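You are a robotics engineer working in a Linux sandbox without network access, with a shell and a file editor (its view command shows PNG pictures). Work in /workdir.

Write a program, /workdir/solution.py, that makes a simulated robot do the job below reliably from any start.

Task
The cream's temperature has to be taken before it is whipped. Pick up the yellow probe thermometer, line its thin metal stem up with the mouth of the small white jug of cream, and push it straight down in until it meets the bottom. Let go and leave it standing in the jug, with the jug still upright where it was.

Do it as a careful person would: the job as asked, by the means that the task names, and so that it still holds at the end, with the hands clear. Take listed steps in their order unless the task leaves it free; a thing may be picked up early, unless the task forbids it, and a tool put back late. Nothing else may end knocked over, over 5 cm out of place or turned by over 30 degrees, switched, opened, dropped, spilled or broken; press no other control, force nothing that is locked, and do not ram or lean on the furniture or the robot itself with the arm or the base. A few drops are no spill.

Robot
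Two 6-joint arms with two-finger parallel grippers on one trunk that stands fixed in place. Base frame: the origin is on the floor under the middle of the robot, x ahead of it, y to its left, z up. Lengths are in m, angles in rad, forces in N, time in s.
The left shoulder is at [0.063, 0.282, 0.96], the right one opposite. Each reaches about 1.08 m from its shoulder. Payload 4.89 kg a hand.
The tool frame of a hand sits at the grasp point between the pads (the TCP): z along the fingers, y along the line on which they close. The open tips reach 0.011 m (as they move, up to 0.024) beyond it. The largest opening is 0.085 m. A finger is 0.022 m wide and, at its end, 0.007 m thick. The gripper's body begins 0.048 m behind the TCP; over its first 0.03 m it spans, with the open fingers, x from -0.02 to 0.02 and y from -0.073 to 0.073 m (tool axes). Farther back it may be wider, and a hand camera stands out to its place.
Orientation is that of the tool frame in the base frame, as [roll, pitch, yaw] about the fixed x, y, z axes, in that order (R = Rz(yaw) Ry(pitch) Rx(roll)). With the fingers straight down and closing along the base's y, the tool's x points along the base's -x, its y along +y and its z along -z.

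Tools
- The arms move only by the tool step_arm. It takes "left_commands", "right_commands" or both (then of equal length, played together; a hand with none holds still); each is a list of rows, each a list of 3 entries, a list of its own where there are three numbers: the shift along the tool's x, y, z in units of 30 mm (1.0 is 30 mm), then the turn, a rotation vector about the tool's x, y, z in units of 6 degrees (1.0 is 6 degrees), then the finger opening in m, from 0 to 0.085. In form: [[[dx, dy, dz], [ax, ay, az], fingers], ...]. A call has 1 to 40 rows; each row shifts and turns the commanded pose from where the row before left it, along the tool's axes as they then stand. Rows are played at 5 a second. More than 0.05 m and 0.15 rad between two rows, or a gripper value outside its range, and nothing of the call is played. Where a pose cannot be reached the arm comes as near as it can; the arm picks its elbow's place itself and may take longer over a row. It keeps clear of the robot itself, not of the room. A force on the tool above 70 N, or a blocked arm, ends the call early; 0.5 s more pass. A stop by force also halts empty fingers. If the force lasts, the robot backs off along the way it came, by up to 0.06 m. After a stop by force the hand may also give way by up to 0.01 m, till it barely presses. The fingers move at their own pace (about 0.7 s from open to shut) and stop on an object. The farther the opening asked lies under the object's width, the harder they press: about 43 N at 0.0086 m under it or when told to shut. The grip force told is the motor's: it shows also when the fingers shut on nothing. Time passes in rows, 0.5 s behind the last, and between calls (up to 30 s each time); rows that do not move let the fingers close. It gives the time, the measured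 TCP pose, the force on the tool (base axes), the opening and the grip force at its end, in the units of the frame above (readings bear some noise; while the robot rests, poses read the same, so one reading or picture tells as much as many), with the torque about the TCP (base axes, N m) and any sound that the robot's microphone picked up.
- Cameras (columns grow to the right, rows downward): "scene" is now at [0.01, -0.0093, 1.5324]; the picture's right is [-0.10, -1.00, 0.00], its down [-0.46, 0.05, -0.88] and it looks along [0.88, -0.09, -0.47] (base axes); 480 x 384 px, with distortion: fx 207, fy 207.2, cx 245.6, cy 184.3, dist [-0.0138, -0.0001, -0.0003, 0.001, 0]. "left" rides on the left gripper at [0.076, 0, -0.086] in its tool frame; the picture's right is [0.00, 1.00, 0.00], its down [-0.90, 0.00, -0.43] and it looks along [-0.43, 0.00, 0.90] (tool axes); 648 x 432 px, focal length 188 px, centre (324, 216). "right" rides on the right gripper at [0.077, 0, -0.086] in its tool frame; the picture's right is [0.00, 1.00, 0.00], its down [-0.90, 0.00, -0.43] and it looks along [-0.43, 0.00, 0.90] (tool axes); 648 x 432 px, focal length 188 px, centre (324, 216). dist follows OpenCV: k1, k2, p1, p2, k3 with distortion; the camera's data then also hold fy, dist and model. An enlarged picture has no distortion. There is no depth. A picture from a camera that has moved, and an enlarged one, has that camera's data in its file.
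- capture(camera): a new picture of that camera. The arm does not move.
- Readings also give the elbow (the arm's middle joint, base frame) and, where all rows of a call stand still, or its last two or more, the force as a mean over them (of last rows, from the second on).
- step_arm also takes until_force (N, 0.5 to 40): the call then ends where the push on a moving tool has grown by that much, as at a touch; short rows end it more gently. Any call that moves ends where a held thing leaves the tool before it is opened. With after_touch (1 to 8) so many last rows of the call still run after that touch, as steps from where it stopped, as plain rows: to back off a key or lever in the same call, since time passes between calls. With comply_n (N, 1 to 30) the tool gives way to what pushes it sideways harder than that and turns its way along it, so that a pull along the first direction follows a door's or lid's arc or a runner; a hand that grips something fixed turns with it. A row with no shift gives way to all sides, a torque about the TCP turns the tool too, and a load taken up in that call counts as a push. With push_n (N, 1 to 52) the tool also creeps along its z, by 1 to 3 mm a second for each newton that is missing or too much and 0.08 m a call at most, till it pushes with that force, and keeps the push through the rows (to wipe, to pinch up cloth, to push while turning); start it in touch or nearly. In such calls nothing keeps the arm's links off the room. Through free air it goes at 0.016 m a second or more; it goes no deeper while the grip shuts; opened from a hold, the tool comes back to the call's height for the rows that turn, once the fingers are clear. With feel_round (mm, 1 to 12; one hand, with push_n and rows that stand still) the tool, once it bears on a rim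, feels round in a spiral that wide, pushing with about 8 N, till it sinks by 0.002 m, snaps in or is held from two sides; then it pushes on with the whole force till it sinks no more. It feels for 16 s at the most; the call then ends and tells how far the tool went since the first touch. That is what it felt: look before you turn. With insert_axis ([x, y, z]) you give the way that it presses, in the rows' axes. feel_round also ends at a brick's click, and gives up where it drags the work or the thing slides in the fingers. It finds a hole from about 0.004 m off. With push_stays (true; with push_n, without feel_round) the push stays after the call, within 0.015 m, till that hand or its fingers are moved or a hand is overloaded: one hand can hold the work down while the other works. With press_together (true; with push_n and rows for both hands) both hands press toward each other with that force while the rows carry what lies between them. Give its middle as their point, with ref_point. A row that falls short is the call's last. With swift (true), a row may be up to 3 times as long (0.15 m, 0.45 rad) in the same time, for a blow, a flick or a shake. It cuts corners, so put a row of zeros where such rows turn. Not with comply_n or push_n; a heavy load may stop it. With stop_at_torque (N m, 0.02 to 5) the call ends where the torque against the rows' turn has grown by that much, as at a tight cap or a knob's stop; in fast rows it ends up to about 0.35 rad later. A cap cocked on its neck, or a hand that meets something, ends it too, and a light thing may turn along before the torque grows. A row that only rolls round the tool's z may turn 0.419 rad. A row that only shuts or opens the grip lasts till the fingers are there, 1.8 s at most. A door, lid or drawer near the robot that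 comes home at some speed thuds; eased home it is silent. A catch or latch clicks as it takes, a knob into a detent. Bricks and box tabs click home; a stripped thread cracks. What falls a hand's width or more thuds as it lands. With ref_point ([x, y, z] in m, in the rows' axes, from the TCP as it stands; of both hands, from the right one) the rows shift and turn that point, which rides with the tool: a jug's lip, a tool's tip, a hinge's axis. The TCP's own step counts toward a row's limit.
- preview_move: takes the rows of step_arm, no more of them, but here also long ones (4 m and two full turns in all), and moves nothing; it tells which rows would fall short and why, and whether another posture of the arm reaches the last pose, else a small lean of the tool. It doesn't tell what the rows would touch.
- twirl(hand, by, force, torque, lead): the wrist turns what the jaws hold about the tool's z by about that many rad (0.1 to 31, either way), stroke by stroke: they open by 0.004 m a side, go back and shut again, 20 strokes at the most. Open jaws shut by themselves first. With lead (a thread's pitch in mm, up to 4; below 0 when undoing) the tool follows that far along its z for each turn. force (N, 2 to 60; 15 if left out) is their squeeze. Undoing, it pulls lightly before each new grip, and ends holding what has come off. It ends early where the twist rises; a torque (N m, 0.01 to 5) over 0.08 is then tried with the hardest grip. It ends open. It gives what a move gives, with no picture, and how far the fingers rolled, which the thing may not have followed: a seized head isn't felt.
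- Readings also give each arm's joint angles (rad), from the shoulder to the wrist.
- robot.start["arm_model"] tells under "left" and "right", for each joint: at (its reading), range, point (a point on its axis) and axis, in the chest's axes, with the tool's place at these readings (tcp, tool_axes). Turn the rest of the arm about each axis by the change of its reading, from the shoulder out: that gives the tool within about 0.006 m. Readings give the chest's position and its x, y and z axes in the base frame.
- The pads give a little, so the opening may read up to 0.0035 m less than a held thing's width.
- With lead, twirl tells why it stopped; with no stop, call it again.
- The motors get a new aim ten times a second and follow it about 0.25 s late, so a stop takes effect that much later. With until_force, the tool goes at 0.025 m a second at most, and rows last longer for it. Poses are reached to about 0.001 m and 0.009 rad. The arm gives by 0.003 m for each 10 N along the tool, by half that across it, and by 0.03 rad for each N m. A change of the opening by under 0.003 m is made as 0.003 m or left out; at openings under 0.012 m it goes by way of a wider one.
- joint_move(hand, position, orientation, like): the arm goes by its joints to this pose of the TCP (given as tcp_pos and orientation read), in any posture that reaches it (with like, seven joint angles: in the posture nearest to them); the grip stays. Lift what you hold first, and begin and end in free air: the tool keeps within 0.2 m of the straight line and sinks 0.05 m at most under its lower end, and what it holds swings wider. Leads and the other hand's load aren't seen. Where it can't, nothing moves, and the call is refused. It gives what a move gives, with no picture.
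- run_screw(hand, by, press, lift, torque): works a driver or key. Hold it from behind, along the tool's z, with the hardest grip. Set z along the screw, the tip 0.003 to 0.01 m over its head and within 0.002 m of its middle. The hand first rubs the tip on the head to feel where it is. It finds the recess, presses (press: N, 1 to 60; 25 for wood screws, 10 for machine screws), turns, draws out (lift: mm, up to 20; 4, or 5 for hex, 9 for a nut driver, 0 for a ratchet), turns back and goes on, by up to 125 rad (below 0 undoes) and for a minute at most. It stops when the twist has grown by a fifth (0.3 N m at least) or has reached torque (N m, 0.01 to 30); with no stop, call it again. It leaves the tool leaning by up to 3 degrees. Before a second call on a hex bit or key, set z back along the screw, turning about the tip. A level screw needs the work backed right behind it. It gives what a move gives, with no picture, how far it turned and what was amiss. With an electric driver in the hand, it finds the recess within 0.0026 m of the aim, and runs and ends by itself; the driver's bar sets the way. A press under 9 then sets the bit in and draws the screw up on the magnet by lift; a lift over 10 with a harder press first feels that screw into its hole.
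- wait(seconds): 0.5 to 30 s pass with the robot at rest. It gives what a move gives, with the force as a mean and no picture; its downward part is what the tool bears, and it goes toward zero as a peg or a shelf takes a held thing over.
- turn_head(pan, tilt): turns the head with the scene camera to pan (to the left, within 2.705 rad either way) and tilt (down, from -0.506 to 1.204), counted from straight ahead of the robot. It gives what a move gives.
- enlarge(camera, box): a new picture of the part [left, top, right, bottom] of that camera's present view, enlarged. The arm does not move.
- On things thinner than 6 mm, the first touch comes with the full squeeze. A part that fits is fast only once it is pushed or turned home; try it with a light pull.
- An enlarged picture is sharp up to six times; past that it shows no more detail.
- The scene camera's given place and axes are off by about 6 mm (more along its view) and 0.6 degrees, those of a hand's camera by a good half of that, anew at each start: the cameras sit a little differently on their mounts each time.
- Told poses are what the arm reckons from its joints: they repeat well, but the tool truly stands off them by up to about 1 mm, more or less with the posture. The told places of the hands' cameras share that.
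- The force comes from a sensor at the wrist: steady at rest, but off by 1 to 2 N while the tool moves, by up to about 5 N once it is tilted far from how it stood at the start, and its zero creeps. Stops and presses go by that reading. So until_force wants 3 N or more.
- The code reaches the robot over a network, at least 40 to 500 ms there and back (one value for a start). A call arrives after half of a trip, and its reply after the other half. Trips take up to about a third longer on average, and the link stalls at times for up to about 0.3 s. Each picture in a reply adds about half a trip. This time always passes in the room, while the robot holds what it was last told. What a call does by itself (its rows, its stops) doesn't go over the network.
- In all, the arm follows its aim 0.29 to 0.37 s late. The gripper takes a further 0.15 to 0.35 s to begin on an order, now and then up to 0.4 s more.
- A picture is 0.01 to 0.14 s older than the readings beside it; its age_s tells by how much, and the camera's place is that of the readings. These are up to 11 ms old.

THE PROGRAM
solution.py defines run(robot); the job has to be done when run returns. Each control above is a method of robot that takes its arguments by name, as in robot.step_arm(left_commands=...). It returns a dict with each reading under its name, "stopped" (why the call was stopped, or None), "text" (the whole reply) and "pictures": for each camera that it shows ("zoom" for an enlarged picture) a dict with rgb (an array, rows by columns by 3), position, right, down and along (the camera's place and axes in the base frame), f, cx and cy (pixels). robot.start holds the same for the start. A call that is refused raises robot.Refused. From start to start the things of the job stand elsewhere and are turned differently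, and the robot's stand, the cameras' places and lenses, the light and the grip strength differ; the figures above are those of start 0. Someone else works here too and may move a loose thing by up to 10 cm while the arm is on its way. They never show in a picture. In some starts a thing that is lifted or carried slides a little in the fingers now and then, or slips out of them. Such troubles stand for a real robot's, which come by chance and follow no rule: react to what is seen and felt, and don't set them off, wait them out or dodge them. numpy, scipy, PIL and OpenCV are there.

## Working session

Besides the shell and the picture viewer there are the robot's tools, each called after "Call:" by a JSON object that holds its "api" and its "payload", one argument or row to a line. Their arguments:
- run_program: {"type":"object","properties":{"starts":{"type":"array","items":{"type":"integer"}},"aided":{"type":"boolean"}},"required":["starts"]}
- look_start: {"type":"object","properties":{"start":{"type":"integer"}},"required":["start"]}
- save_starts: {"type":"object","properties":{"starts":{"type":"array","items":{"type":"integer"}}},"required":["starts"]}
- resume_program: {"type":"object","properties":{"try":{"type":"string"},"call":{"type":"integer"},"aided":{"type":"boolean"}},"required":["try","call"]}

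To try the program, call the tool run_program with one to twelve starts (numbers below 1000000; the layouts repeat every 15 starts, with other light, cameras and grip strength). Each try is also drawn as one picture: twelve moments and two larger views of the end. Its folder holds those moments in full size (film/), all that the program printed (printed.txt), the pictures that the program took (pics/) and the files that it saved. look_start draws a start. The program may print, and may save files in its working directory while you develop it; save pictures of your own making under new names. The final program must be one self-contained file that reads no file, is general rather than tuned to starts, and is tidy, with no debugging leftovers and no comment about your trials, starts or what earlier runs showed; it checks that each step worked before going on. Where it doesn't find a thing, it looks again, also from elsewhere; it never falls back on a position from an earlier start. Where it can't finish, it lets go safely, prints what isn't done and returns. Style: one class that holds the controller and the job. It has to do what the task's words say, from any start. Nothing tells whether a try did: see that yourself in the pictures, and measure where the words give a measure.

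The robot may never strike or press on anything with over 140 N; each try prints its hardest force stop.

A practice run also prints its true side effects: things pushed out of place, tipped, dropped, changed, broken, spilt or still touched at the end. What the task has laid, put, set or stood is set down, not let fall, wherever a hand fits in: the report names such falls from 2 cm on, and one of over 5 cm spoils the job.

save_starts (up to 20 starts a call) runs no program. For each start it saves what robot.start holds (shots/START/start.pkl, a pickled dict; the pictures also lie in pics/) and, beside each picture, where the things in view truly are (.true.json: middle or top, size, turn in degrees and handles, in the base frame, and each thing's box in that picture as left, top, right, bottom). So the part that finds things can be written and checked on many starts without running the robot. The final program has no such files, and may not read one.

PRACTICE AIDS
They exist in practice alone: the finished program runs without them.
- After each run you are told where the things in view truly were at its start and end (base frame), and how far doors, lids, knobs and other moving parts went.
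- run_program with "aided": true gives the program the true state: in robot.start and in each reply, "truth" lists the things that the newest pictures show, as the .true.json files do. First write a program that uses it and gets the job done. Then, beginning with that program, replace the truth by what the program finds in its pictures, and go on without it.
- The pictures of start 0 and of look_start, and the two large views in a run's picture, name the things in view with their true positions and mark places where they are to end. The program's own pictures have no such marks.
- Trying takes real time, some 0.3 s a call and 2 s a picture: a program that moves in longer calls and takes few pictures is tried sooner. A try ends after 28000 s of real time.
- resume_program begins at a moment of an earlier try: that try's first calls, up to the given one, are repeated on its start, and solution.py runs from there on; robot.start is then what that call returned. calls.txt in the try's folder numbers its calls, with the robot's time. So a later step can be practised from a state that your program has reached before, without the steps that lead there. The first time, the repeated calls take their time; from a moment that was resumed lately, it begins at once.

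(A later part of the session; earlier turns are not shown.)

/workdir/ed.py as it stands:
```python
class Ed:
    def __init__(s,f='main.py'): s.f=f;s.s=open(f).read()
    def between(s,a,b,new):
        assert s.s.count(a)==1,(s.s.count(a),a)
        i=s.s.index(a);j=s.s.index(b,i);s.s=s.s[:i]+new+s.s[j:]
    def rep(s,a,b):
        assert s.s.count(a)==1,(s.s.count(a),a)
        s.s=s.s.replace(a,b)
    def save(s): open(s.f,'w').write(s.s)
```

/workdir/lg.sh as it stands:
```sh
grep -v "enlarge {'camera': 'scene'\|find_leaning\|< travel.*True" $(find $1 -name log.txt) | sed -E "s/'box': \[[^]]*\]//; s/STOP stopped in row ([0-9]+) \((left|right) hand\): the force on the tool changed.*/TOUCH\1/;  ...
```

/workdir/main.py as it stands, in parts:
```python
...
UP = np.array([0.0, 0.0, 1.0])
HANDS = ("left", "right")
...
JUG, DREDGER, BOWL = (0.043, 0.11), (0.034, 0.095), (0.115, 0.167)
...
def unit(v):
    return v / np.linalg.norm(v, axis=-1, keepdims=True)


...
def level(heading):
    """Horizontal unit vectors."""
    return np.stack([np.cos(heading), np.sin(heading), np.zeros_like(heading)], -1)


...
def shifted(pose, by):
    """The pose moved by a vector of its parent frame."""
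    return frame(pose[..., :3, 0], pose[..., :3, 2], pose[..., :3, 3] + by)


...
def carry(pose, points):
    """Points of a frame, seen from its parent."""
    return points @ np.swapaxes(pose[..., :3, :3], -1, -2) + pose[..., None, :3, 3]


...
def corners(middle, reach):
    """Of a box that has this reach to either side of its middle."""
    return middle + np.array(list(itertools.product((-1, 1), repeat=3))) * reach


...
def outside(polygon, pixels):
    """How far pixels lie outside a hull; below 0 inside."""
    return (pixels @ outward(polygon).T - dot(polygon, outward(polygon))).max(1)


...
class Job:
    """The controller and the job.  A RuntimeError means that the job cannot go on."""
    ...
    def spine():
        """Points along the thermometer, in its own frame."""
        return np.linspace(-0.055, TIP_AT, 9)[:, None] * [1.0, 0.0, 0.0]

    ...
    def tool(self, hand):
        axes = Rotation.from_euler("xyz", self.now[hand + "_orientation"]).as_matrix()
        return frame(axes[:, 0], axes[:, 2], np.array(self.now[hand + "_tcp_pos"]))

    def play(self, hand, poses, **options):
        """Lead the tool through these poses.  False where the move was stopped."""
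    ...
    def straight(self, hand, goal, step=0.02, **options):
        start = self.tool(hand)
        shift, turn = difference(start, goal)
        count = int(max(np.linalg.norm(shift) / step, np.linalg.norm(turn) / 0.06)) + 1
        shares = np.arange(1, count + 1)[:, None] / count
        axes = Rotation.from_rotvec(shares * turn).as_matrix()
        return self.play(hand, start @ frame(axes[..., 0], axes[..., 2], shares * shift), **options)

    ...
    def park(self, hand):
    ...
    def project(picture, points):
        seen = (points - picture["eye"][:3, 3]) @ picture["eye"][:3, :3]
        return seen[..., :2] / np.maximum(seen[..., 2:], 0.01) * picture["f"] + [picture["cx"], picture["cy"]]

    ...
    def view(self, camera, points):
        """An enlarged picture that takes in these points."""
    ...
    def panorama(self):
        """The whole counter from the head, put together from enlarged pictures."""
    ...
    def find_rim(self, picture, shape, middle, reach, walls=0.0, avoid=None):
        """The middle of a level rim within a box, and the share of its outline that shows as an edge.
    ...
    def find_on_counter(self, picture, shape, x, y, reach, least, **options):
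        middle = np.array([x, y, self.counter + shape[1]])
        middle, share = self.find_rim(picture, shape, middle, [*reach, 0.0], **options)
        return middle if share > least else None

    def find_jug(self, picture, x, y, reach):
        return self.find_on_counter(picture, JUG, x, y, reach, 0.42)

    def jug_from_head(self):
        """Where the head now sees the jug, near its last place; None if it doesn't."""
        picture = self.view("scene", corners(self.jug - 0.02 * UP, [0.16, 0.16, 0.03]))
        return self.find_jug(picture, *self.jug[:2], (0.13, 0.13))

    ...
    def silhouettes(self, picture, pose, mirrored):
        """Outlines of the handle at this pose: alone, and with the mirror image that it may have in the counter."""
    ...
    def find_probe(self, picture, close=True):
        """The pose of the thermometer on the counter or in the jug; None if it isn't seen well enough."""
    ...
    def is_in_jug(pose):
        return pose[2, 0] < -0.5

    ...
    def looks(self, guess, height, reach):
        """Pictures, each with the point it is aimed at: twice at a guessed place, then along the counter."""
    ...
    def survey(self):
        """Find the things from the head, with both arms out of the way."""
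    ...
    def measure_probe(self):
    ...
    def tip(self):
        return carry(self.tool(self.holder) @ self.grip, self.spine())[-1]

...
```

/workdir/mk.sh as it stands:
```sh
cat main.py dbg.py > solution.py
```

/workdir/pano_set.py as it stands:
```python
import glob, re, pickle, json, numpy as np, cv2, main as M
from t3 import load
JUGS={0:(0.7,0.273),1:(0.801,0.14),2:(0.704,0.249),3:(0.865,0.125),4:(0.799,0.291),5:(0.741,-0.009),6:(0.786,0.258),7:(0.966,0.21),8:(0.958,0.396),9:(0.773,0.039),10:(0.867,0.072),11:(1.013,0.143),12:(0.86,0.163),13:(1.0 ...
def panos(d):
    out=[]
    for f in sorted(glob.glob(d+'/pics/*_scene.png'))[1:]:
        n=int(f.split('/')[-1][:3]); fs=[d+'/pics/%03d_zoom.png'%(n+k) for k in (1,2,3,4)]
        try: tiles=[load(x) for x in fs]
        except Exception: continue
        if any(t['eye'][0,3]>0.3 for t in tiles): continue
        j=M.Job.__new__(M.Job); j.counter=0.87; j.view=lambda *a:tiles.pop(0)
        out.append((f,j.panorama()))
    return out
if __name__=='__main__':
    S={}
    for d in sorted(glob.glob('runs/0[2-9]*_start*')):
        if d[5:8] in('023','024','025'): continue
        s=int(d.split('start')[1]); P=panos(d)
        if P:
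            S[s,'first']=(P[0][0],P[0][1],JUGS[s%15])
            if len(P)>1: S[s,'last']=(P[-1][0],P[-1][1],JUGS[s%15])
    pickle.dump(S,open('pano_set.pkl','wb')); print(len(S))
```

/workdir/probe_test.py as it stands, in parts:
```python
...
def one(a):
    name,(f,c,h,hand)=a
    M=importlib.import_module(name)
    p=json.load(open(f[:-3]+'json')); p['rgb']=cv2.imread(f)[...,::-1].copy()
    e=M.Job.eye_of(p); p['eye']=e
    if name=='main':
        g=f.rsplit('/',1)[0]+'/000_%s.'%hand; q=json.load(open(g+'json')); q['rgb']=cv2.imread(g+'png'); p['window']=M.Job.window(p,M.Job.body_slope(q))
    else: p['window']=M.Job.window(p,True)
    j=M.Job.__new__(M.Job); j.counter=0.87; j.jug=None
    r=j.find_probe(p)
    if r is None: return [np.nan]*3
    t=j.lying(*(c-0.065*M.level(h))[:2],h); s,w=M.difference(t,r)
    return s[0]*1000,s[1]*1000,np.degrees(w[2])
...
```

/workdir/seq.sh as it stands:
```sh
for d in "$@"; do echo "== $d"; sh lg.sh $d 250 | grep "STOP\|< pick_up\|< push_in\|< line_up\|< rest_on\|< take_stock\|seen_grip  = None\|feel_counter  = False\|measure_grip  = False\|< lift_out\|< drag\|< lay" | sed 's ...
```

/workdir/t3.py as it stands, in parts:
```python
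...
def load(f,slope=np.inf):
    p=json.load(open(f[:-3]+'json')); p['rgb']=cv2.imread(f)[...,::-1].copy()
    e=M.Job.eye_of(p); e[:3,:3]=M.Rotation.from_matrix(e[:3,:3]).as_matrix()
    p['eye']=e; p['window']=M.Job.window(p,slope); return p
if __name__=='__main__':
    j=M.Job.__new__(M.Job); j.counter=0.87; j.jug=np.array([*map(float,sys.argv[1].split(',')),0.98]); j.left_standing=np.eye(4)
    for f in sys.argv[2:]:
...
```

View /workdir/m.png

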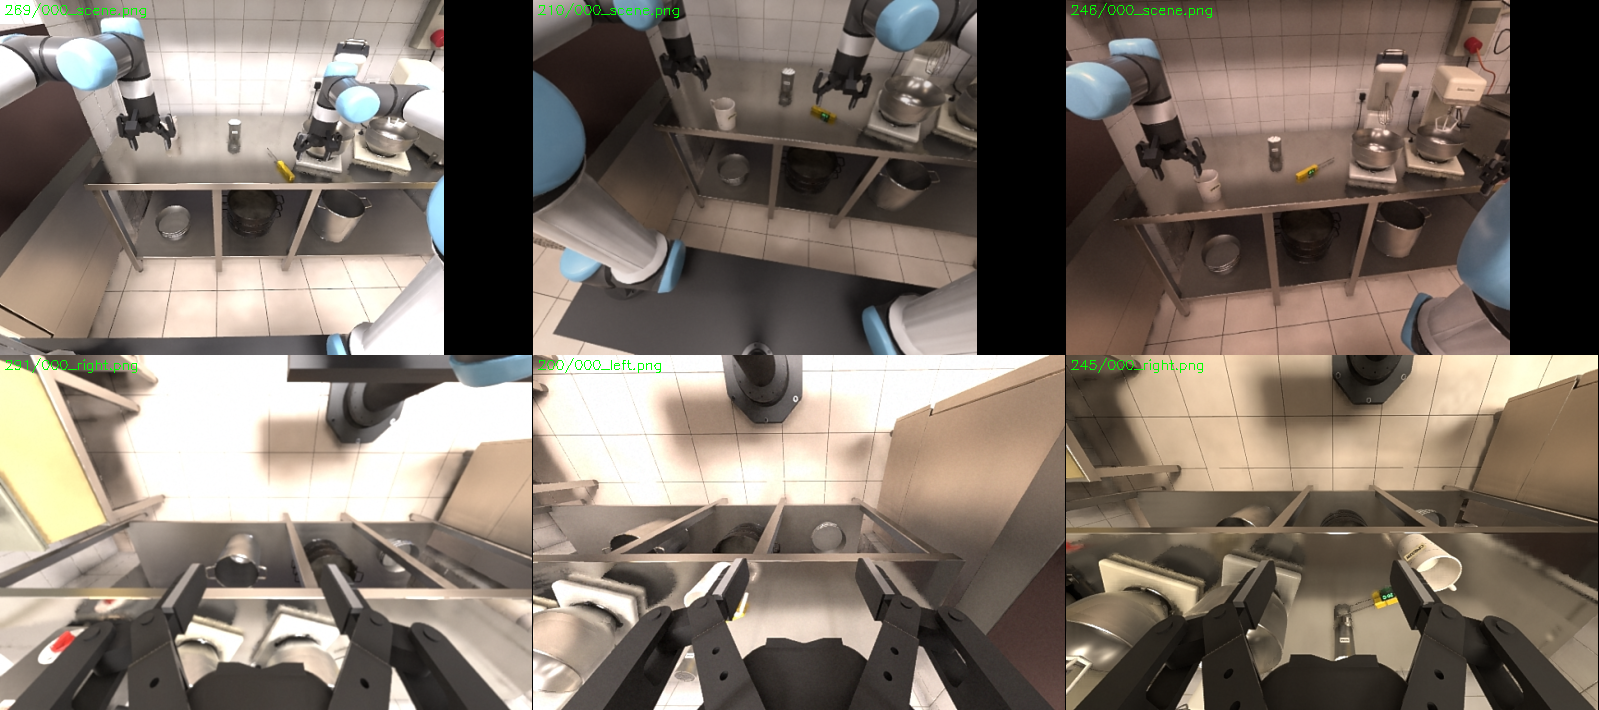

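```bash
cd /workdir && python3 - <<'EOF'
from ed import Ed
e=Ed()
e.rep('''        self.head_fix, self.hand_fix = np.eye(3), {hand: np.eye(4) for hand in HANDS}
''','''        self.head_fix, self.hand_fix = np.eye(3), {hand: np.eye(4) for hand in HANDS}
        self.head_set = False                       # the head camera has been made to agree with a hand's
''')
e.rep('''        self.left_standing = None                   # its pose''','''        self.been_at_jug = False                    # it has been carried to the jug, so it may be in it
        self.left_standing = None                   # its pose''')
e.between('''    def jug_from_head(self):''','''    # ------------------------------------------------------------------ finding the thermometer''','''    def jug_from_head(self, reach=(0.13, 0.13)):
        """Where the head now sees the jug, near its last place; None if it doesn't."""
        picture = self.view("scene", corners(self.jug - 0.02 * UP, [0.16, 0.16, 0.03]))
        return self.find_jug(picture, *self.jug[:2], reach)

''')
e.rep('''        if self.jug is not None:
            in_jug, jug_fit = max(''','''        if self.been_at_jug:
            in_jug, jug_fit = max(''')
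e.rep('''fit if self.left_standing is None else fit - 0.2):''','''fit if close else fit - 0.2):''')
e.between('''    def survey(self):''','''    def measure_probe(self):''','''    def survey(self):
        """Find the things from the head, with both arms out of the way."""
        for hand in HANDS:
            self.park(hand)
        self.lens["scene"] = self.robot.capture(camera="scene")["pictures"]["scene"]
        picture = self.panorama()
        if self.jug is None:
            self.jug = self.find_jug(picture, 0.93, 0.1, (0.3, 0.45))
        self.dredger = self.find_on_counter(picture, DREDGER, 0.95, 0.05, (0.3, 0.45), 0.42, walls=0.4, avoid=self.jug)
        bowl = self.find_on_counter(picture, BOWL, 0.9, -0.45, (0.2, 0.18), 0.25)
        self.bowl = self.bowl if bowl is None else bowl
        self.probe = self.find_probe(picture, close=False)

    def measure_jug(self):
        """Measure the jug from a hand, and turn the head camera's axes so that it agrees."""
        for target, picture in self.looks(self.jug, self.counter + JUG[1], 0.17):
            jug = self.find_jug(picture, *target[:2], (0.2, 0.2))
            if jug is not None:
                break
        else:
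            raise RuntimeError("the jug was not found standing upright")
        self.jug = jug
        for hand in HANDS:
            self.park(hand)
        from_head = self.jug_from_head((0.08, 0.045))
        if from_head is not None:
            eye = self.eye("scene")[:3, 3]
            turn = Rotation.from_rotvec(np.cross(unit(from_head - eye), unit(jug - eye)))
            self.head_fix, self.head_set = turn.as_matrix() @ self.head_fix, True

''')
e.rep('''        guess = None if self.probe is None else self.probe[:3, 3]
        for _, picture in self.looks(guess, self.counter, 0.2):
            pose = self.find_probe(picture)
            if pose is not None:
''','''        """Measure the thermometer from a hand, in a picture that shows the whole handle."""
        guess = self.probe if self.left_standing is None else self.left_standing
        for _, picture in self.looks(None if guess is None else guess[:3, 3], self.counter, 0.2):
            pose = self.find_probe(picture)
            if pose is not None and outside(picture["window"], self.silhouettes(picture, pose, False)[0]).max() < 0:
''')
e.rep('''        hand, heading = self.holder, None
        for _ in range(8):
            seen = self.jug_from_head()
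''','''        hand, heading, self.been_at_jug = self.holder, None, True
        for _ in range(8):
            seen = self.jug_from_head() if self.head_set else None
''')
e.between('''        left_at = self.jug
        picture = self.survey()''','''        if self.left_standing is None or not self.is_in_jug(self.probe):''','''        left_at = self.jug
        self.survey()
        seen = self.jug_from_head() if self.head_set else None
        if seen is None or np.linalg.norm(seen - self.jug) > 0.015:
            self.jug = self.jug if seen is None else seen
            self.measure_jug()
            self.survey()
        if self.left_standing is None or not self.head_set or self.probe is None or not self.is_in_jug(self.probe):
            self.measure_probe()
''')
e.save()
EOF
sed -i 's/j.jug=None$/j.jug=None; j.been_at_jug=False/' probe_test.py; sed -i 's/j.left_standing=np.eye(4)/j.been_at_jug=True/' t3.py
sed -n '/def take_stock/,/def work/p' main.py; sh mk.sh; python3 -c "import solution"
```

```text
    def take_stock(self):
        """Find the jug and the thermometer anew.  True if the job is seen to be done."""
        left_at = self.jug
        self.survey()
        seen = self.jug_from_head() if self.head_set else None
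        if seen is None or np.linalg.norm(seen - self.jug) > 0.015:
            self.jug = self.jug if seen is None else seen
            self.measure_jug()
            self.survey()
        if self.left_standing is None or not self.head_set or self.probe is None or not self.is_in_jug(self.probe):
            self.measure_probe()
        if self.left_standing is None or not self.is_in_jug(self.probe):
            self.left_standing = None
            return False
        if np.linalg.norm(self.jug - left_at) > 0.03:
            raise RuntimeError("the thermometer stands in the jug, but the jug has moved")
        return True

    def work(self):
```

Call:
{"api": "run_program", "payload": {
  "starts": [110,269,291,200,210,245,246,243,266,283,216,273],
  "aided": true
}}

```text
start 110: the program ran to its end; ended at 258 s after 122 calls; force stops 0; side effects: none; picture: runs/034_start110/film.png
truly, at the start (base frame, m): probe thermometer middle [0.945, -0.091, 0.882], turned -63.0 degrees; cream jug top [0.741, -0.009, 0.874], turned -131.0 degrees; jug of cream middle [0.756, 0.008, 0.925], turned -131.0 degrees; cream whipper whisk middle [0.851, -0.428, 1.192], turned to 0.0 degrees (shut 0.0, open 360.0); whipper bowl middle [0.893, -0.443, 0.969], turned -90.0 degrees
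truly, at the end (base frame, m): probe thermometer middle [0.708, -0.031, 0.982], turned 29.0 degrees; cream jug top [0.741, -0.009, 0.874], turned -131.0 degrees
truly, parts that move: cream whipper whisk turns from 0 (shut) to 360 (open) degrees: 0 at the start, 0 to 0 on the way, 0 at the end
Done: the thermometer stands on the bottom of the jug, resting against its rim.
calls 122 picks 3 drags 0 lays 1 pushes 1

start 269: the program ran to its end; ended at 172 s after 87 calls; force stops 0; side effects: none; picture: runs/034_start269/film.png
truly, at the start (base frame, m): probe thermometer middle [0.84, -0.276, 0.882], turned 17.0 degrees; cream jug top [1.091, 0.298, 0.874], turned 161.0 degrees; whipper bowl middle [0.893, -0.493, 0.969], turned -90.0 degrees
truly, at the end (base frame, m): probe thermometer middle [1.083, 0.258, 0.983], turned 83.0 degrees; cream jug top [1.091, 0.297, 0.874], turned 161.0 degrees
truly, parts that move: cream whipper whisk turns from 0 (shut) to 360 (open) degrees: 0 at the start, 0 to 0 on the way, 0 at the end; cream whipper head turns from 0 (shut) to 55 (open) degrees: 55 at the start, 55 to 55 on the way, 55 at the end
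Done: the thermometer stands on the bottom of the jug, resting against its rim.
calls 87 picks 2 drags 0 lays 1 pushes 1

start 291: the program ran to its end; ended at 91 s after 56 calls; force stops 0; side effects: none; picture: runs/034_start291/film.png
truly, at the start (base frame, m): probe thermometer middle [0.935, -0.229, 0.882], turned -57.0 degrees; cream jug top [0.786, 0.258, 0.874], turned -134.0 degrees; jug of cream middle [0.802, 0.275, 0.925], turned -134.0 degrees
truly, at the end (base frame, m): probe thermometer middle [0.807, 0.231, 0.982], turned 128.0 degrees; cream jug top [0.783, 0.263, 0.874], turned -135.0 degrees
truly, parts that move: cream whipper whisk turns from 0 (shut) to 360 (open) degrees: 0 at the start, 0 to 0 on the way, 0 at the end; cream whipper head turns from 0 (shut) to 55 (open) degrees: 55 at the start, 55 to 55 on the way, 55 at the end
Done: the thermometer stands on the bottom of the jug, resting against its rim.
calls 56 picks 1 drags 0 lays 0 pushes 1

start 200: the program ran to its end; ended at 157 s after 85 calls; force stops 0; side effects: none; picture: runs/034_start200/film.png
truly, at the start (base frame, m): probe thermometer middle [0.945, -0.091, 0.882], turned -63.0 degrees; jug of cream middle [0.756, 0.008, 0.925], turned -131.0 degrees
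truly, at the end (base frame, m): probe thermometer middle [0.763, 0.014, 0.982], turned -134.0 degrees; cream jug top [0.735, -0.014, 0.874], turned -133.0 degrees
truly, parts that move: cream whipper whisk turns from 0 (shut) to 360 (open) degrees: 0 at the start, 0 to 0 on the way, 0 at the end; cream whipper head turns from 0 (shut) to 55 (open) degrees: 55 at the start, 55 to 55 on the way, 55 at the end
Done: the thermometer stands on the bottom of the jug, resting against its rim.
calls 85 picks 3 drags 0 lays 1 pushes 1

start 210: the program ran to its end; ended at 85 s after 56 calls; force stops 0; side effects: none; picture: runs/034_start210/film.png
truly, at the start (base frame, m): probe thermometer middle [0.812, -0.224, 0.882], turned -122.0 degrees; cream jug top [0.7, 0.273, 0.874], turned -122.0 degrees; jug of cream middle [0.712, 0.292, 0.925], turned -122.0 degrees; cream whipper whisk middle [0.801, -0.478, 1.192], turned to 0.0 degrees (shut 0.0, open 360.0)
truly, at the end (base frame, m): probe thermometer middle [0.721, 0.307, 0.982], turned -120.0 degrees; cream jug top [0.7, 0.272, 0.874], turned -122.0 degrees; cream whipper whisk middle [0.801, -0.478, 1.192], turned to 0.0 degrees (shut 0.0, open 360.0)
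truly, parts that move: cream whipper whisk turns from 0 (shut) to 360 (open) degrees: 0 at the start, 0 to 0 on the way, 0 at the end; cream whipper head turns from 0 (shut) to 55 (open) degrees: 55 at the start, 55 to 55 on the way, 55 at the end
Done: the thermometer stands on the bottom of the jug, resting against its rim.
calls 56 picks 1 drags 0 lays 0 pushes 1

start 245: the program ran to its end; ended at 140 s after 79 calls; force stops 0; side effects: none; picture: runs/034_start245/film.png
truly, at the start (base frame, m): probe thermometer middle [0.945, -0.091, 0.882], turned -63.0 degrees; cream whipper whisk middle [0.851, -0.428, 1.192], turned to 0.0 degrees (shut 0.0, open 360.0); jug of cream middle [0.756, 0.008, 0.925], turned -131.0 degrees; whipper bowl middle [0.893, -0.443, 0.969], turned -90.0 degrees
truly, at the end (base frame, m): probe thermometer middle [0.701, -0.012, 0.983], turned -4.0 degrees; cream jug top [0.741, -0.009, 0.874], turned -131.0 degrees
truly, parts that move: cream whipper whisk turns from 0 (shut) to 360 (open) degrees: 0 at the start, 0 to 0 on the way, 0 at the end
Done: the thermometer stands on the bottom of the jug, resting against its rim.
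calls 79 picks 2 drags 0 lays 0 pushes 1

start 246: the program ran to its end; ended at 90 s after 56 calls; force stops 0; side effects: none; picture: runs/034_start246/film.png
truly, at the start (base frame, m): probe thermometer middle [0.935, -0.229, 0.882], turned -57.0 degrees; cream jug top [0.786, 0.258, 0.874], turned -134.0 degrees; jug of cream middle [0.802, 0.275, 0.925], turned -134.0 degrees
truly, at the end (base frame, m): probe thermometer middle [0.807, 0.223, 0.982], turned 127.0 degrees; cream jug top [0.786, 0.258, 0.874], turned -133.0 degrees
truly, parts that move: cream whipper whisk turns from 0 (shut) to 360 (open) degrees: 0 at the start, 0 to 0 on the way, 0 at the end; cream whipper head turns from 0 (shut) to 55 (open) degrees: 55 at the start, 55 to 55 on the way, 55 at the end
Done: the thermometer stands on the bottom of the jug, resting against its rim.
calls 56 picks 1 drags 0 lays 0 pushes 1

start 243: the program ran to its end; ended at 115 s after 57 calls; force stops 0; side effects: none; picture: runs/034_start243/film.png
truly, at the start (base frame, m): probe thermometer middle [0.755, -0.072, 0.882], turned -86.0 degrees; cream jug top [0.865, 0.125, 0.874], turned -107.0 degrees; jug of cream middle [0.872, 0.147, 0.925], turned -107.0 degrees
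truly, at the end (base frame, m): probe thermometer middle [0.897, 0.107, 0.982], turned 153.0 degrees; cream jug top [0.862, 0.126, 0.874], turned -107.0 degrees
Done: the thermometer stands on the bottom of the jug, resting against its rim.
calls 57 picks 1 drags 0 lays 0 pushes 1

start 266: the program ran to its end; ended at 138 s after 86 calls; force stops 0; side effects: none; picture: runs/034_start266/film.png
truly, at the start (base frame, m): probe thermometer middle [0.837, -0.09, 0.882], turned -144.0 degrees; cream jug top [1.013, 0.143, 0.874], turned -121.0 degrees; cream whipper whisk middle [0.801, -0.428, 1.192], turned to 0.0 degrees (shut 0.0, open 360.0)
truly, at the end (base frame, m): probe thermometer middle [0.98, 0.119, 0.983], turned 46.0 degrees; cream jug top [1.013, 0.143, 0.874], turned -121.0 degrees; cream whipper whisk middle [0.801, -0.428, 1.192], turned to 0.0 degrees (shut 0.0, open 360.0)
truly, parts that move: cream whipper whisk turns from 0 (shut) to 360 (open) degrees: 0 at the start, 0 to 0 on the way, 0 at the end
Done: the thermometer stands on the bottom of the jug, resting against its rim.
calls 86 picks 2 drags 0 lays 1 pushes 1

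start 283: the program ran to its end; ended at 195 s after 108 calls; force stops 0; side effects: none; picture: runs/034_start283/film.png
truly, at the start (base frame, m): probe thermometer middle [0.864, -0.105, 0.882], turned -14.0 degrees; cream jug top [1.04, 0.272, 0.874], turned 144.0 degrees; cream whipper whisk middle [0.801, -0.478, 1.192], turned to 0.0 degrees (shut 0.0, open 360.0)
truly, at the end (base frame, m): probe thermometer middle [1.029, 0.234, 0.982], turned 76.0 degrees; cream jug top [1.04, 0.272, 0.874], turned 144.0 degrees; cream whipper whisk middle [0.801, -0.478, 1.192], turned to 0.0 degrees (shut 0.0, open 360.0)
truly, parts that move: cream whipper whisk turns from 0 (shut) to 360 (open) degrees: 0 at the start, 0 to 0 on the way, 0 at the end
Done: the thermometer stands on the bottom of the jug, resting against its rim.
calls 108 picks 3 drags 0 lays 1 pushes 1

start 216: the program ran to its end; ended at 92 s after 56 calls; force stops 0; side effects: none; picture: runs/034_start216/film.png
truly, at the start (base frame, m): probe thermometer middle [0.935, -0.229, 0.882], turned -57.0 degrees; cream jug top [0.786, 0.258, 0.874], turned -134.0 degrees; whipper bowl middle [0.893, -0.493, 0.969], turned -90.0 degrees; jug of cream middle [0.802, 0.274, 0.925], turned -134.0 degrees
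truly, at the end (base frame, m): probe thermometer middle [0.812, 0.227, 0.982], turned 127.0 degrees; cream jug top [0.786, 0.258, 0.874], turned -134.0 degrees
truly, parts that move: cream whipper whisk turns from 0 (shut) to 360 (open) degrees: 0 at the start, 0 to 0 on the way, 0 at the end; cream whipper head turns from 0 (shut) to 55 (open) degrees: 55 at the start, 55 to 55 on the way, 55 at the end
Done: the thermometer stands on the bottom of the jug, resting against its rim.
calls 56 picks 1 drags 0 lays 0 pushes 1

start 273: the program ran to its end; ended at 93 s after 60 calls; force stops 0; side effects: none; picture: runs/034_start273/film.png
truly, at the start (base frame, m): probe thermometer middle [0.755, -0.072, 0.882], turned -86.0 degrees; cream jug top [0.865, 0.125, 0.874], turned -107.0 degrees; jug of cream middle [0.872, 0.147, 0.925], turned -107.0 degrees
truly, at the end (base frame, m): probe thermometer middle [0.891, 0.099, 0.982], turned 134.0 degrees; cream jug top [0.863, 0.127, 0.874], turned -108.0 degrees
Done: the thermometer stands on the bottom of the jug, resting against its rim.
calls 60 picks 1 drags 0 lays 0 pushes 1
```

```bash
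cd /workdir && cat > margins.py <<'EOF'
import sys,re,glob
for d in sys.argv[1:]:
    L=open(d+'/log.txt').read().split('\n'); cam='scene'; J=[];D=[];B=[];P=[]; best=0
    for l in L:
        m=re.search(r"enlarge \{'camera': '(\w+)'",l)
        if m: cam=m.group(1)
        m=re.search(r"find_rim \(\((0\.\d+),.*, (-?\d\.\d+)\)",l)
        if m:
            if m.group(1)=='0.0430': J.append(cam[0]+m.group(2)[1:4])
            elif m.group(1)=='0.0340' and cam=='scene': D.append(float(m.group(2)))
            elif m.group(1)=='0.1150': B.append(float(m.group(2)))
        m=re.search(r"find_lying.*, (\d\.\d+)\)",l)
        if m: best=max(best,float(m.group(1)))
        m=re.search(r"stem_sign  = (\S+)",l)
        if m: P.append('%s%.2f/%.1f'%(cam[0],best,abs(float(m.group(1))))); best=0
    print(d[5:],'dredger>=%.2f bowl>=%.2f'%(min(D),min(B)),'\n   jug',' '.join(J),'\n   probe',' '.join(P))
EOF
python3 margins.py runs/034_start*; sh seq.sh runs/034_start{110,200,245,283,269} | cut -c1-330
```

```text
034_start110 dredger>=0.83 bowl>=0.39 
   jug s.39 l.27 l.93 s.39 r.91 s.43 s.46 s.48 s.53 l.60 s.37 r.79 s.37 
   probe s0.36/0.3 s0.51/0.0 r0.98/1.2 l0.96/1.1 s0.98/0.3 s0.98/0.3 l0.99/1.0 l0.96/1.1 s0.98/0.2 l0.98/1.3 l0.96/1.2
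034_start200 dredger>=0.85 bowl>=0.64 
   jug s.68 r.84 s.74 s.71 s.73 s.68 r.55 s.64 
   probe s0.53/0.2 s0.54/0.2 r0.97/0.9 l0.94/1.1 r0.98/1.3 s0.98/1.0 r0.97/1.4 r0.94/1.2
034_start210 dredger>=0.94 bowl>=0.61 
   jug s.88 l.80 s.87 s.83 s.81 r.43 s.76 
   probe s0.98/0.6 s0.99/0.6 r0.94/1.3 r0.96/1.3
034_start216 dredger>=0.92 bowl>=0.58 
   jug s.84 l.89 s.87 s.89 s.83 r.67 s.77 
   probe s0.99/0.6 s0.99/0.6 r0.96/1.3 r0.98/1.4
034_start243 dredger>=0.94 bowl>=0.62 
   jug s.84 l.70 s.87 s.50 s.87 l.62 s.80 
   probe s0.95/0.9 s0.97/0.9 r0.97/1.4 l0.94/1.0
034_start245 dredger>=0.85 bowl>=0.58 
   jug s.82 r.67 s.81 s.86 s.86 s.81 s.81 l.75 s.66 
   probe s0.52/0.1 s0.52/0.1 r0.99/0.8 l0.96/1.1 s0.99/0.6 l0.98/0.4 l0.96/1.1
034_start246 dredger>=0.93 bowl>=0.45 
   jug s.80 l.78 s.86 s.86 s.80 r.79 s.72 
   probe s0.99/0.7 s0.98/0.7 r0.97/1.1 r0.95/1.3
034_start266 dredger>=0.87 bowl>=0.63 
   jug s.76 l.56 s.85 s.89 s.51 s.88 s.87 l.72 s.52 
   probe s1.00/0.5 s0.99/0.5 r0.94/1.5 r0.96/1.4 s0.96/0.8 r0.94/1.4 l0.96/1.2
034_start269 dredger>=0.89 bowl>=0.63 
   jug s.71 l.56 s.81 s.83 s.84 s.81 l.70 s.64 
   probe s0.99/0.5 s0.99/0.5 r0.95/1.1 r0.98/1.3 s0.99/0.6 r0.98/1.1 l0.96/1.4
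034_start273 dredger>=0.94 bowl>=0.55 
   jug s.86 l.76 s.89 s.48 s.85 s.85 l.68 s.77 
   probe s0.97/1.0 s0.95/0.9 l0.91/0.8 l0.93/1.2
034_start283 dredger>=0.93 bowl>=0.72 
   jug s.88 l.63 s.90 s.85 s.86 s.32 s.86 s.86 l.73 s.65 
   probe s0.98/0.7 s0.98/0.7 r0.98/0.7 l0.95/1.3 s0.98/0.5 r0.99/0.9 r0.84/1.4 s0.99/0.7 r0.98/1.2 l0.94/1.3
034_start291 dredger>=0.94 bowl>=0.67 
   jug s.84 l.82 s.88 s.88 s.78 r.58 s.75 
   probe s0.99/0.6 s0.99/0.6 r0.93/1.0 r0.97/1.4
== runs/034_start110
take_stock=False|seen_grip=None|pick_up=True|seen_grip=None|lay_down=None|take_stock=False|pick_up=False|take_stock=False|pick_up=True|line_up=2.0944|push_in=True|rest_on_rim=None|take_stock=True|
== runs/034_start200
take_stock=False|pick_up=False|seen_grip=None|pick_up=True|seen_grip=None|lay_down=None|take_stock=False|pick_up=True|line_up=3.9270|push_in=True|rest_on_rim=None|take_stock=True|
== runs/034_start245
take_stock=False|pick_up=False|take_stock=False|pick_up=True|line_up=1.5708|push_in=True|rest_on_rim=None|take_stock=True|
== runs/034_start283
take_stock=False|pick_up=False|take_stock=False|pick_up=True|lay_down=None|take_stock=False|pick_up=True|line_up=2.8798|push_in=True|rest_on_rim=None|take_stock=True|
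== runs/034_start269
take_stock=False|pick_up=True|lay_down=None|take_stock=False|pick_up=True|line_up=3.0107|push_in=True|rest_on_rim=None|take_stock=True|
```

```bash
cd /workdir && cat > t5.py <<'EOF'
import glob,re,numpy as np
from pano_set import JUGS
rows=[]
for d in sorted(glob.glob('runs/02[267]_start*')+glob.glob('runs/034_start*')):
    s=int(d.split('start')[1]); L=open(d+'/log.txt').read().split('\n'); inl=False
    for l in L:
        if '> line_up' in l: inl=True
        if '< line_up' in l: inl=False
        m=re.search(r"find_rim \(\(0.0430.*\[(.*)\]\) = \(\[(.*)\], (\S+)\)",l)
        if inl and m:
            a,b=(np.array(m.group(k).split(),float) for k in(1,2)); rows.append((float(m.group(3)),round(np.linalg.norm(a-b)*1000,1),round(np.linalg.norm(b[:2]-JUGS[s%15])*1000,1),d[5:]))
for r in sorted(rows)[:22]: print(r)
print(len(rows),max(r[1] for r in rows if r[0]>0.42))
EOF
python3 t5.py
cat > t6.py <<'EOF'
import pickle,glob,sys,numpy as np,cv2
from main import *
from pano_set import JUGS
j=Job.__new__(Job); rows=[]
for d in sorted(glob.glob('runs/027_start*')+glob.glob('runs/034_start*')):
    s=int(d.split('start')[1])
    for pic,held,jug,tr in pickle.load(open(d+'/dumps.pkl','rb')):
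        mouth=np.array([*carry(held,Job.spine())[-1][:2],0.98]); r,sh=j.find_rim(pic,JUG,mouth,[0.027,0.027,0]); rows.append((sh,d,pic,r,s))
rows.sort(key=lambda r:r[0]); ims=[]
print([round(r[0],2) for r in rows])
for sh,d,pic,r,s in rows[:5]+[r for r in rows if r[4]==291]:
    im=pic['rgb'].copy()
    for x,y in Job.project(pic,r+0.043*level(np.linspace(0,6.28,48))): cv2.circle(im,(int(x),int(y)),1,(255,0,0),-1)
    cv2.putText(im,'%s %.2f'%(d[5:],sh),(5,420),0,0.7,(0,255,0),2); ims.append(cv2.resize(im,None,fx=.75,fy=.75))
cv2.imwrite('m.png',np.vstack([np.hstack(ims[:3]),np.hstack(ims[3:6])])[...,::-1])
EOF
python3 t6.py
```

```text
(0.2579, np.float64(166.2), np.float64(168.2), '022_start4')
(0.276, np.float64(151.6), np.float64(151.2), '022_start4')
(0.2807, np.float64(87.0), np.float64(88.4), '022_start13')
(0.2923, np.float64(60.1), np.float64(55.7), '027_start7')
(0.3256, np.float64(89.6), np.float64(87.3), '034_start283')
(0.4073, np.float64(46.5), np.float64(43.7), '026_start26')
(0.4091, np.float64(3.1), np.float64(3.9), '026_start26')
(0.4433, np.float64(1.6), np.float64(4.9), '027_start26')
(0.4848, np.float64(1.2), np.float64(1.7), '034_start273')
(0.486, np.float64(3.5), np.float64(4.6), '034_start110')
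(0.5041, np.float64(0.6), np.float64(1.3), '034_start243')
(0.5199, np.float64(2.2), np.float64(3.1), '034_start266')
(0.5395, np.float64(3.9), np.float64(4.4), '034_start110')
(0.5806, np.float64(0.6), np.float64(2.9), '027_start22')
(0.5815, np.float64(2.7), np.float64(2.8), '022_start8')
(0.5874, np.float64(1.6), np.float64(11.1), '026_start23')
(0.5983, np.float64(0.9), np.float64(10.5), '026_start23')
(0.6023, np.float64(4.8), np.float64(14.2), '026_start23')
(0.6049, np.float64(0.6), np.float64(1.8), '026_start22')
(0.6339, np.float64(2.0), np.float64(0.7), '022_start10')
(0.6346, np.float64(0.8), np.float64(2.1), '026_start22')
(0.6531, np.float64(2.1), np.float64(0.7), '022_start10')
115 4.8
[np.float64(0.39), np.float64(0.43), np.float64(0.47), np.float64(0.51), np.float64(0.54), np.float64(0.56), np.float64(0.58), np.float64(0.6), np.float64(0.6), np.float64(0.62), np.float64(0.63), np.float64(0.68), np.float64(0.68), np.float64(0.7), np.float64(0.71), np.float64(0.72), np.float64(0.72), np.float64(0.73), np.float64(0.73), np.float64(0.73), np.float64(0.75), np.float64(0.79)]
```

View /workdir/m.png

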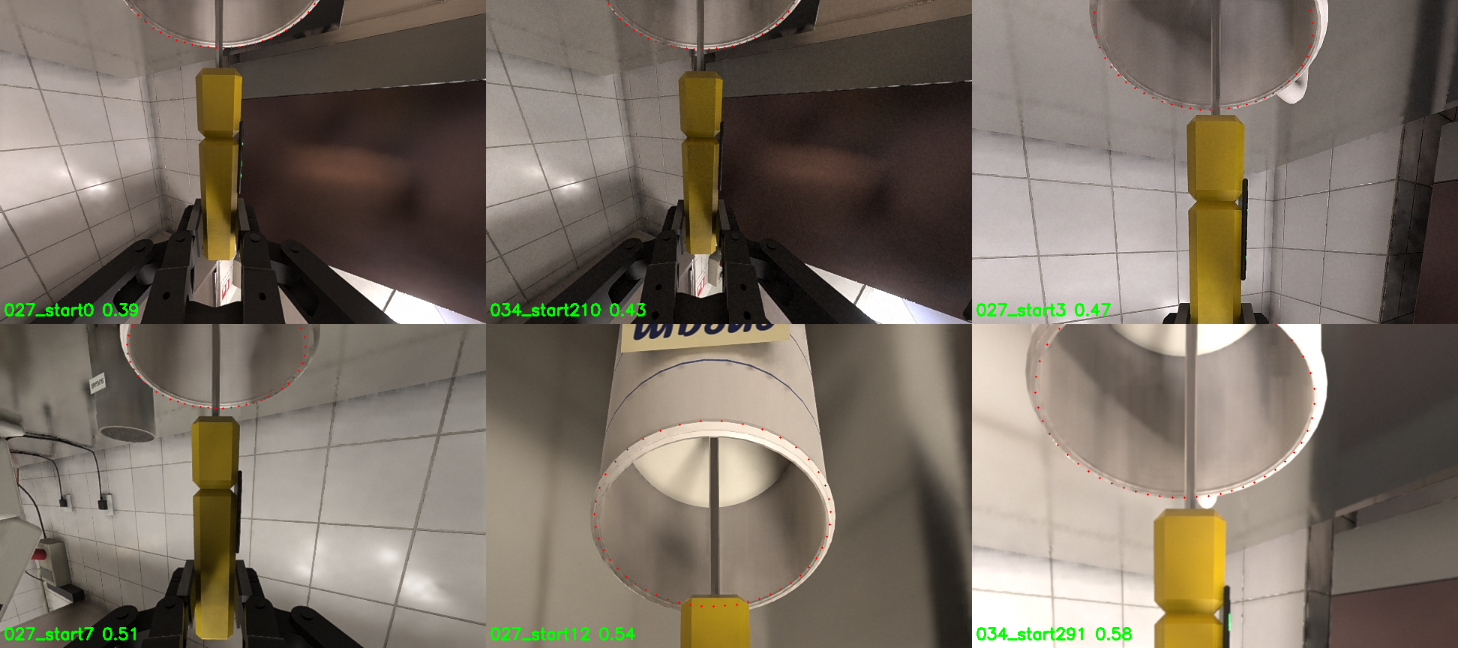

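```bash
cd /workdir && cat > t7.py <<'EOF'
import pickle,glob,sys,numpy as np,cv2
from main import *
j=Job.__new__(Job); rng=np.random.default_rng(0)
for d in sorted(glob.glob('runs/027_start*')+glob.glob('runs/034_start*')):
    for pic,held,jug,tr in pickle.load(open(d+'/dumps.pkl','rb')):
        mouth=np.array([*carry(held,Job.spine())[-1][:2],0.98]); out=[]
        for off in [np.zeros(3)]+[0.075*level(np.array(a)) for a in np.arange(0,6.2,0.785)]:
            r,sh=j.find_rim(pic,JUG,mouth+off,[0.027,0.027,0])
            iv=(outside(pic['window'],j.project(pic,mouth+off+JUG[0]*level(np.linspace(0,2*np.pi,48))))<0).mean()
            out.append((sh,iv))
        out=np.array(out); print(d[5:],'true %.2f in view %.2f ratio %.2f'%(*out[0],out[0,0]/max(out[0,1],0.5)),'false max %.2f ratio %.2f'%(out[1:,0].max(),(out[1:,0]/np.maximum(out[1:,1],0.5)).max()))
EOF
python3 t7.py
```

```text
027_start0 true 0.39 in view 0.56 ratio 0.70 false max 0.23 ratio 0.34
027_start12 true 0.54 in view 1.00 ratio 0.54 false max 0.13 ratio 0.23
027_start16 true 0.72 in view 1.00 ratio 0.72 false max 0.18 ratio 0.20
027_start18 true 0.63 in view 1.00 ratio 0.63 false max 0.25 ratio 0.47
027_start20 true 0.72 in view 1.00 ratio 0.72 false max 0.27 ratio 0.30
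027_start22 true 0.71 in view 1.00 ratio 0.71 false max 0.25 ratio 0.36
027_start26 true 0.60 in view 1.00 ratio 0.60 false max 0.26 ratio 0.31
027_start3 true 0.47 in view 0.71 ratio 0.67 false max 0.17 ratio 0.17
027_start4 true 0.73 in view 1.00 ratio 0.73 false max 0.15 ratio 0.26
027_start7 true 0.51 in view 0.67 ratio 0.76 false max 0.27 ratio 0.27
034_start110 true 0.60 in view 0.88 ratio 0.69 false max 0.26 ratio 0.31
034_start200 true 0.56 in view 0.85 ratio 0.65 false max 0.14 ratio 0.21
034_start210 true 0.43 in view 0.60 ratio 0.71 false max 0.20 ratio 0.39
034_start216 true 0.68 in view 1.00 ratio 0.68 false max 0.22 ratio 0.40
034_start243 true 0.62 in view 1.00 ratio 0.62 false max 0.25 ratio 0.33
034_start245 true 0.75 in view 1.00 ratio 0.75 false max 0.24 ratio 0.39
034_start246 true 0.79 in view 1.00 ratio 0.79 false max 0.22 ratio 0.27
034_start266 true 0.73 in view 0.92 ratio 0.79 false max 0.23 ratio 0.40
034_start269 true 0.70 in view 0.88 ratio 0.81 false max 0.20 ratio 0.30
034_start273 true 0.68 in view 1.00 ratio 0.68 false max 0.34 ratio 0.48
034_start283 true 0.73 in view 1.00 ratio 0.73 false max 0.23 ratio 0.42
034_start291 true 0.58 in view 0.88 ratio 0.67 false max 0.19 ratio 0.28
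```

```bash
cd /workdir && python3 - <<'EOF'
from ed import Ed
e=Ed()
e.between('''            mouth = np.array([*self.tip()[:2], self.jug[2]])''','''        self.straight(hand, top, 0.012)''','''            if self.stem_in_mouth():
                seat = self.tool(hand)
                return self.play(hand, [shifted(seat, -by * UP) for by in (0.001, 0.002, 0.003, 0.003, 0.0015, 0.0)])
''')
e.rep('''    def push_in(self):''','''    def stem_in_mouth(self):
        """Whether the holding hand's camera shows the jug's rim round the stem, as far as it is in view."""
        mouth = np.array([*self.tip()[:2], self.jug[2]])
        picture = self.view(self.holder, corners(mouth, [0.06, 0.06, 0.0]))
        rim, share = self.find_rim(picture, JUG, mouth, [0.027, 0.027, 0.0])
        if share > 0.35 and np.linalg.norm(rim - self.jug) > 0.012:
            self.jug = rim
        ring = self.project(picture, mouth + JUG[0] * level(np.linspace(0, 2 * np.pi, 48)))
        return share > np.clip(0.5 * np.mean(outside(picture["window"], ring) < 0), 0.15, 0.3)

    def push_in(self):''')
e.rep('''    def find_jug(self, picture, x, y, reach):
        return self.find_on_counter(picture, JUG, x, y, reach, 0.42)

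    def jug_from_head(self, reach=(0.13, 0.13)):''','''    def find_jug(self, picture, x, y, reach, least=0.42):
        return self.find_on_counter(picture, JUG, x, y, reach, least)

    def jug_from_head(self, reach=(0.13, 0.13), least=0.55):''')
e.rep('''        return self.find_jug(picture, *self.jug[:2], reach)''','''        return self.find_jug(picture, *self.jug[:2], reach, least)''')
e.rep('''self.jug_from_head((0.08, 0.045))''','''self.jug_from_head((0.08, 0.045), 0.42)''')
e.rep('''        seen = self.jug_from_head() if self.head_set else None
        if seen is None or np.linalg.norm(seen - self.jug) > 0.015:
            self.jug = self.jug if seen is None else seen
''','''        seen = self.jug_from_head(least=0.42) if self.head_set else None
        if seen is None or np.linalg.norm(seen - self.jug) > 0.015:
''')
e.save()
EOF
sed -n '/def stem_in_mouth/,/def rest_on_rim/p' main.py; cat exp_paths.py
```

```text
    def stem_in_mouth(self):
        """Whether the holding hand's camera shows the jug's rim round the stem, as far as it is in view."""
        mouth = np.array([*self.tip()[:2], self.jug[2]])
        picture = self.view(self.holder, corners(mouth, [0.06, 0.06, 0.0]))
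        rim, share = self.find_rim(picture, JUG, mouth, [0.027, 0.027, 0.0])
        if share > 0.35 and np.linalg.norm(rim - self.jug) > 0.012:
            self.jug = rim
        ring = self.project(picture, mouth + JUG[0] * level(np.linspace(0, 2 * np.pi, 48)))
        return share > np.clip(0.5 * np.mean(outside(picture["window"], ring) < 0), 0.15, 0.3)

    def push_in(self):
        """Push the upright thermometer straight down till it meets something.  True if that is the jug's bottom."""
        hand, top = self.holder, self.tool(self.holder)
        depth = HOVER + JUG[1] - JUG_FLOOR
        if self.straight(hand, shifted(top, (0.015 - depth) * UP), 0.008, until_force=TOUCH):
            touched = not self.straight(hand, shifted(top, (-0.012 - depth) * UP), 0.002, until_force=TOUCH)
        else:
            touched = True
        if not self.check_grip():
            return False
        sunk = self.counter + JUG_FLOOR - self.tip()[2]
        if touched and abs(sunk) < 0.012:
            self.hand_fix[hand] = shifted(self.hand_fix[hand], -sunk * self.grip[:3, 0])
            self.grip = shifted(self.grip, -sunk * self.grip[:3, 0])
            if self.stem_in_mouth():
                seat = self.tool(hand)
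                return self.play(hand, [shifted(seat, -by * UP) for by in (0.001, 0.002, 0.003, 0.003, 0.0015, 0.0)])
        self.straight(hand, top, 0.012)
        self.check_grip()
        return False

    def rest_on_rim(self, heading):

# ---- experiment: force rarely used paths
class Exp(Job):
    dragged=False; redo=2; faked=False
    def plan_grasp(self):
        if not self.dragged:
            self.dragged=True
            return None
        return super().plan_grasp()
    def put_in_jug(self):
        if not self.faked:
            self.faked=True
            self.jug=self.jug+np.array([0.04,-0.06,0])
        return super().put_in_jug()
    def rest_on_rim(self,heading):
        ok=super().rest_on_rim(heading)
        if self.redo:
            self.redo-=1; self.left_standing=None
        return ok
def run(robot):
    r=_Robot(robot)
    try:
        Exp(r).run()
    finally:
        open('log.txt','w').write('\n'.join(_LOG)+'\n')
        print('calls',r.n,'picks',sum('> pick_up' in l for l in _LOG),'drags',sum('> drag_clear' in l for l in _LOG),'lays',sum('> lay_down' in l for l in _LOG),'pushes',sum('> push_in' in l for l in _LOG),'lifts',sum('> lift_out' in l for l in _LOG))
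```

```bash
cd /workdir && cat > t8.py <<'EOF'
import glob,re,numpy as np,cv2
from main import *
from t3 import load
from pano_set import JUGS
from multiprocessing import Pool
items=[]
for d in sorted(glob.glob('runs/02[67]_start*')+glob.glob('runs/034_start*')):
    s=int(d.split('start')[1]); L=open(d+'/log.txt').read().split('\n'); zs=sorted(glob.glob(d+'/pics/*_zoom.png')); n=-1; inm=False
    for i,l in enumerate(L):
        if '> measure_jug' in l: inm=True
        if '< measure_jug' in l: inm=False
        if ' enlarge ' in l:
            n+=1
            if inm and 'scene' not in l and float(re.search(r", (\S+)\)",L[i+1].split(') = ')[1]).group(1))>0.42: items.append((zs[n],JUGS[s%15]))
def one(it):
    f,t=it; j=Job.__new__(Job); out=[]
    for g in (1,1.4,2.0):
        p=load(f); med=np.median(p['rgb']); p['rgb']=np.clip(p['rgb']*float(g),0,255).astype(np.uint8)
        r,sh=j.find_rim(p,JUG,np.array([*t,0.98]),[0.2,0.2,0]); out+=[sh,np.linalg.norm(r[:2]-t)*1000]
    return med,*out
if __name__=='__main__':
    with Pool(4) as P: R=np.array(P.map(one,items))
    np.set_printoptions(precision=2,suppress=True)
    print(len(R)); print(np.percentile(R,[0,10,50,90,100],axis=0))
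    for it,r in zip(items,R):
        if r[3]<0.45 or r[4]>8: print(it[0],r)
EOF
OMP_NUM_THREADS=1 python3 t8.py; python3 -c "
import cv2,numpy as np,glob
for s in (291,200,283,243,266,216):
    d='runs/034_start%d'%s; L=[l for l in open(d+'/log.txt') if ' enlarge ' in l]; zs=sorted(glob.glob(d+'/pics/*_zoom.png'))
    print(s,[(l.split(\"'\")[3][0],int(np.median(cv2.imread(z)))) for l,z in zip(L,zs) if 'scene' not in l][:8])"
```

```text
36
[[ 68.     0.56   1.07   0.49   0.35   0.21   0.97]
 [ 77.5    0.63   1.46   0.52   1.53   0.33   2.54]
 [ 96.     0.78   4.06   0.75   4.13   0.54   5.21]
 [121.     0.9    6.44   0.85   7.57   0.64   9.1 ]
 [147.     0.93   9.73   0.92   9.73   0.87 151.71]]
runs/026_start17/pics/012_zoom.png [82.    0.76  4.58  0.66  8.3   0.54  9.43]
runs/026_start23/pics/012_zoom.png [93.    0.65  9.36  0.68  9.24  0.53  9.01]
runs/034_start110/pics/014_zoom.png [88.    0.93  7.98  0.91  8.42  0.69  7.49]
runs/034_start200/pics/012_zoom.png [96.    0.84  9.73  0.79  9.73  0.49 10.71]
291 [('l', 75), ('r', 144), ('r', 144), ('r', 127), ('r', 123), ('r', 109), ('r', 125), ('r', 120)]
200 [('r', 96), ('r', 83), ('l', 119), ('r', 65), ('r', 80), ('r', 87), ('r', 88), ('r', 82)]
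283 [('l', 147), ('r', 85), ('l', 100), ('l', 91), ('r', 97), ('r', 92), ('r', 85), ('r', 75)]
243 [('l', 116), ('r', 99), ('l', 78), ('l', 88), ('l', 69), ('l', 117), ('l', 78), ('l', 124)]
266 [('l', 137), ('r', 93), ('r', 97), ('r', 83), ('r', 86), ('l', 96), ('l', 95), ('l', 85)]
216 [('l', 114), ('r', 92), ('r', 87), ('r', 89), ('r', 86), ('r', 68), ('r', 78), ('r', 70)]
```

```bash
cd /workdir && cat > t9.py <<'EOF'
import pickle,glob,sys,numpy as np,cv2
from main import *
from pano_set import JUGS
j=Job.__new__(Job); E=[]
for d in sorted(glob.glob('runs/027_start*')+glob.glob('runs/034_start*')):
    s=int(d.split('start')[1])
    for pic,held,jug,tr in pickle.load(open(d+'/dumps.pkl','rb')):
        mouth=np.array([*carry(held,Job.spine())[-1][:2],0.98]); r,sh=j.find_rim(pic,JUG,mouth,[0.027,0.027,0])
        tr=tr['things'] if isinstance(tr,dict) else tr
        th=[t for t in tr or [] if t['name']=='probe thermometer']
        if not th: continue
        joint=carry(held,np.array([[0.065,0,0]]))[0,:2]; off=joint-np.array(th[0]['centre'][:2])
        a=(r[:2]-off-JUGS[s%15])*1000; b=(jug[:2]-off-JUGS[s%15])*1000; E.append([np.linalg.norm(a),np.linalg.norm(b),np.linalg.norm(0.5*a+0.5*b)])
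E=np.array(E); print(E.round(1).T); print(E.mean(0),E.max(0))
EOF
python3 t9.py
```

```text
[[0.8 5.9 3.1 2.9 0.7 2.5 2.2 2.  2.2 2.8 1.7 6.9 0.5 2.3 7.2 2.2 2.  1.9
  1.7 2.7 1.9 1.8]
 [4.  3.3 3.5 3.7 3.  1.9 5.4 3.5 2.3 4.6 3.8 8.6 2.5 5.2 0.9 4.2 6.7 6.2
  5.5 2.7 1.8 5.4]
 [2.4 4.4 3.  2.3 1.5 1.  2.  1.2 1.3 1.8 2.7 3.2 1.4 2.5 4.  1.  4.2 4.
  3.2 2.5 1.3 2.8]]
[2.621 4.035 2.438] [7.18  8.626 4.414]
```

```bash
cd /workdir && python3 - <<'EOF'
from ed import Ed
e=Ed()
e.rep('''        if share > 0.35 and np.linalg.norm(rim - self.jug) > 0.012:
            self.jug = rim
''','''        if share > 0.35:
            self.jug = rim if np.linalg.norm(rim - self.jug) > 0.015 else (rim + self.jug) / 2
''')
e.save()
EOF
cp main.py main_v8.py; cat main.py dbg.py exp_paths.py > solution.py; python3 -c "import solution"
```

```text
(no output)
```

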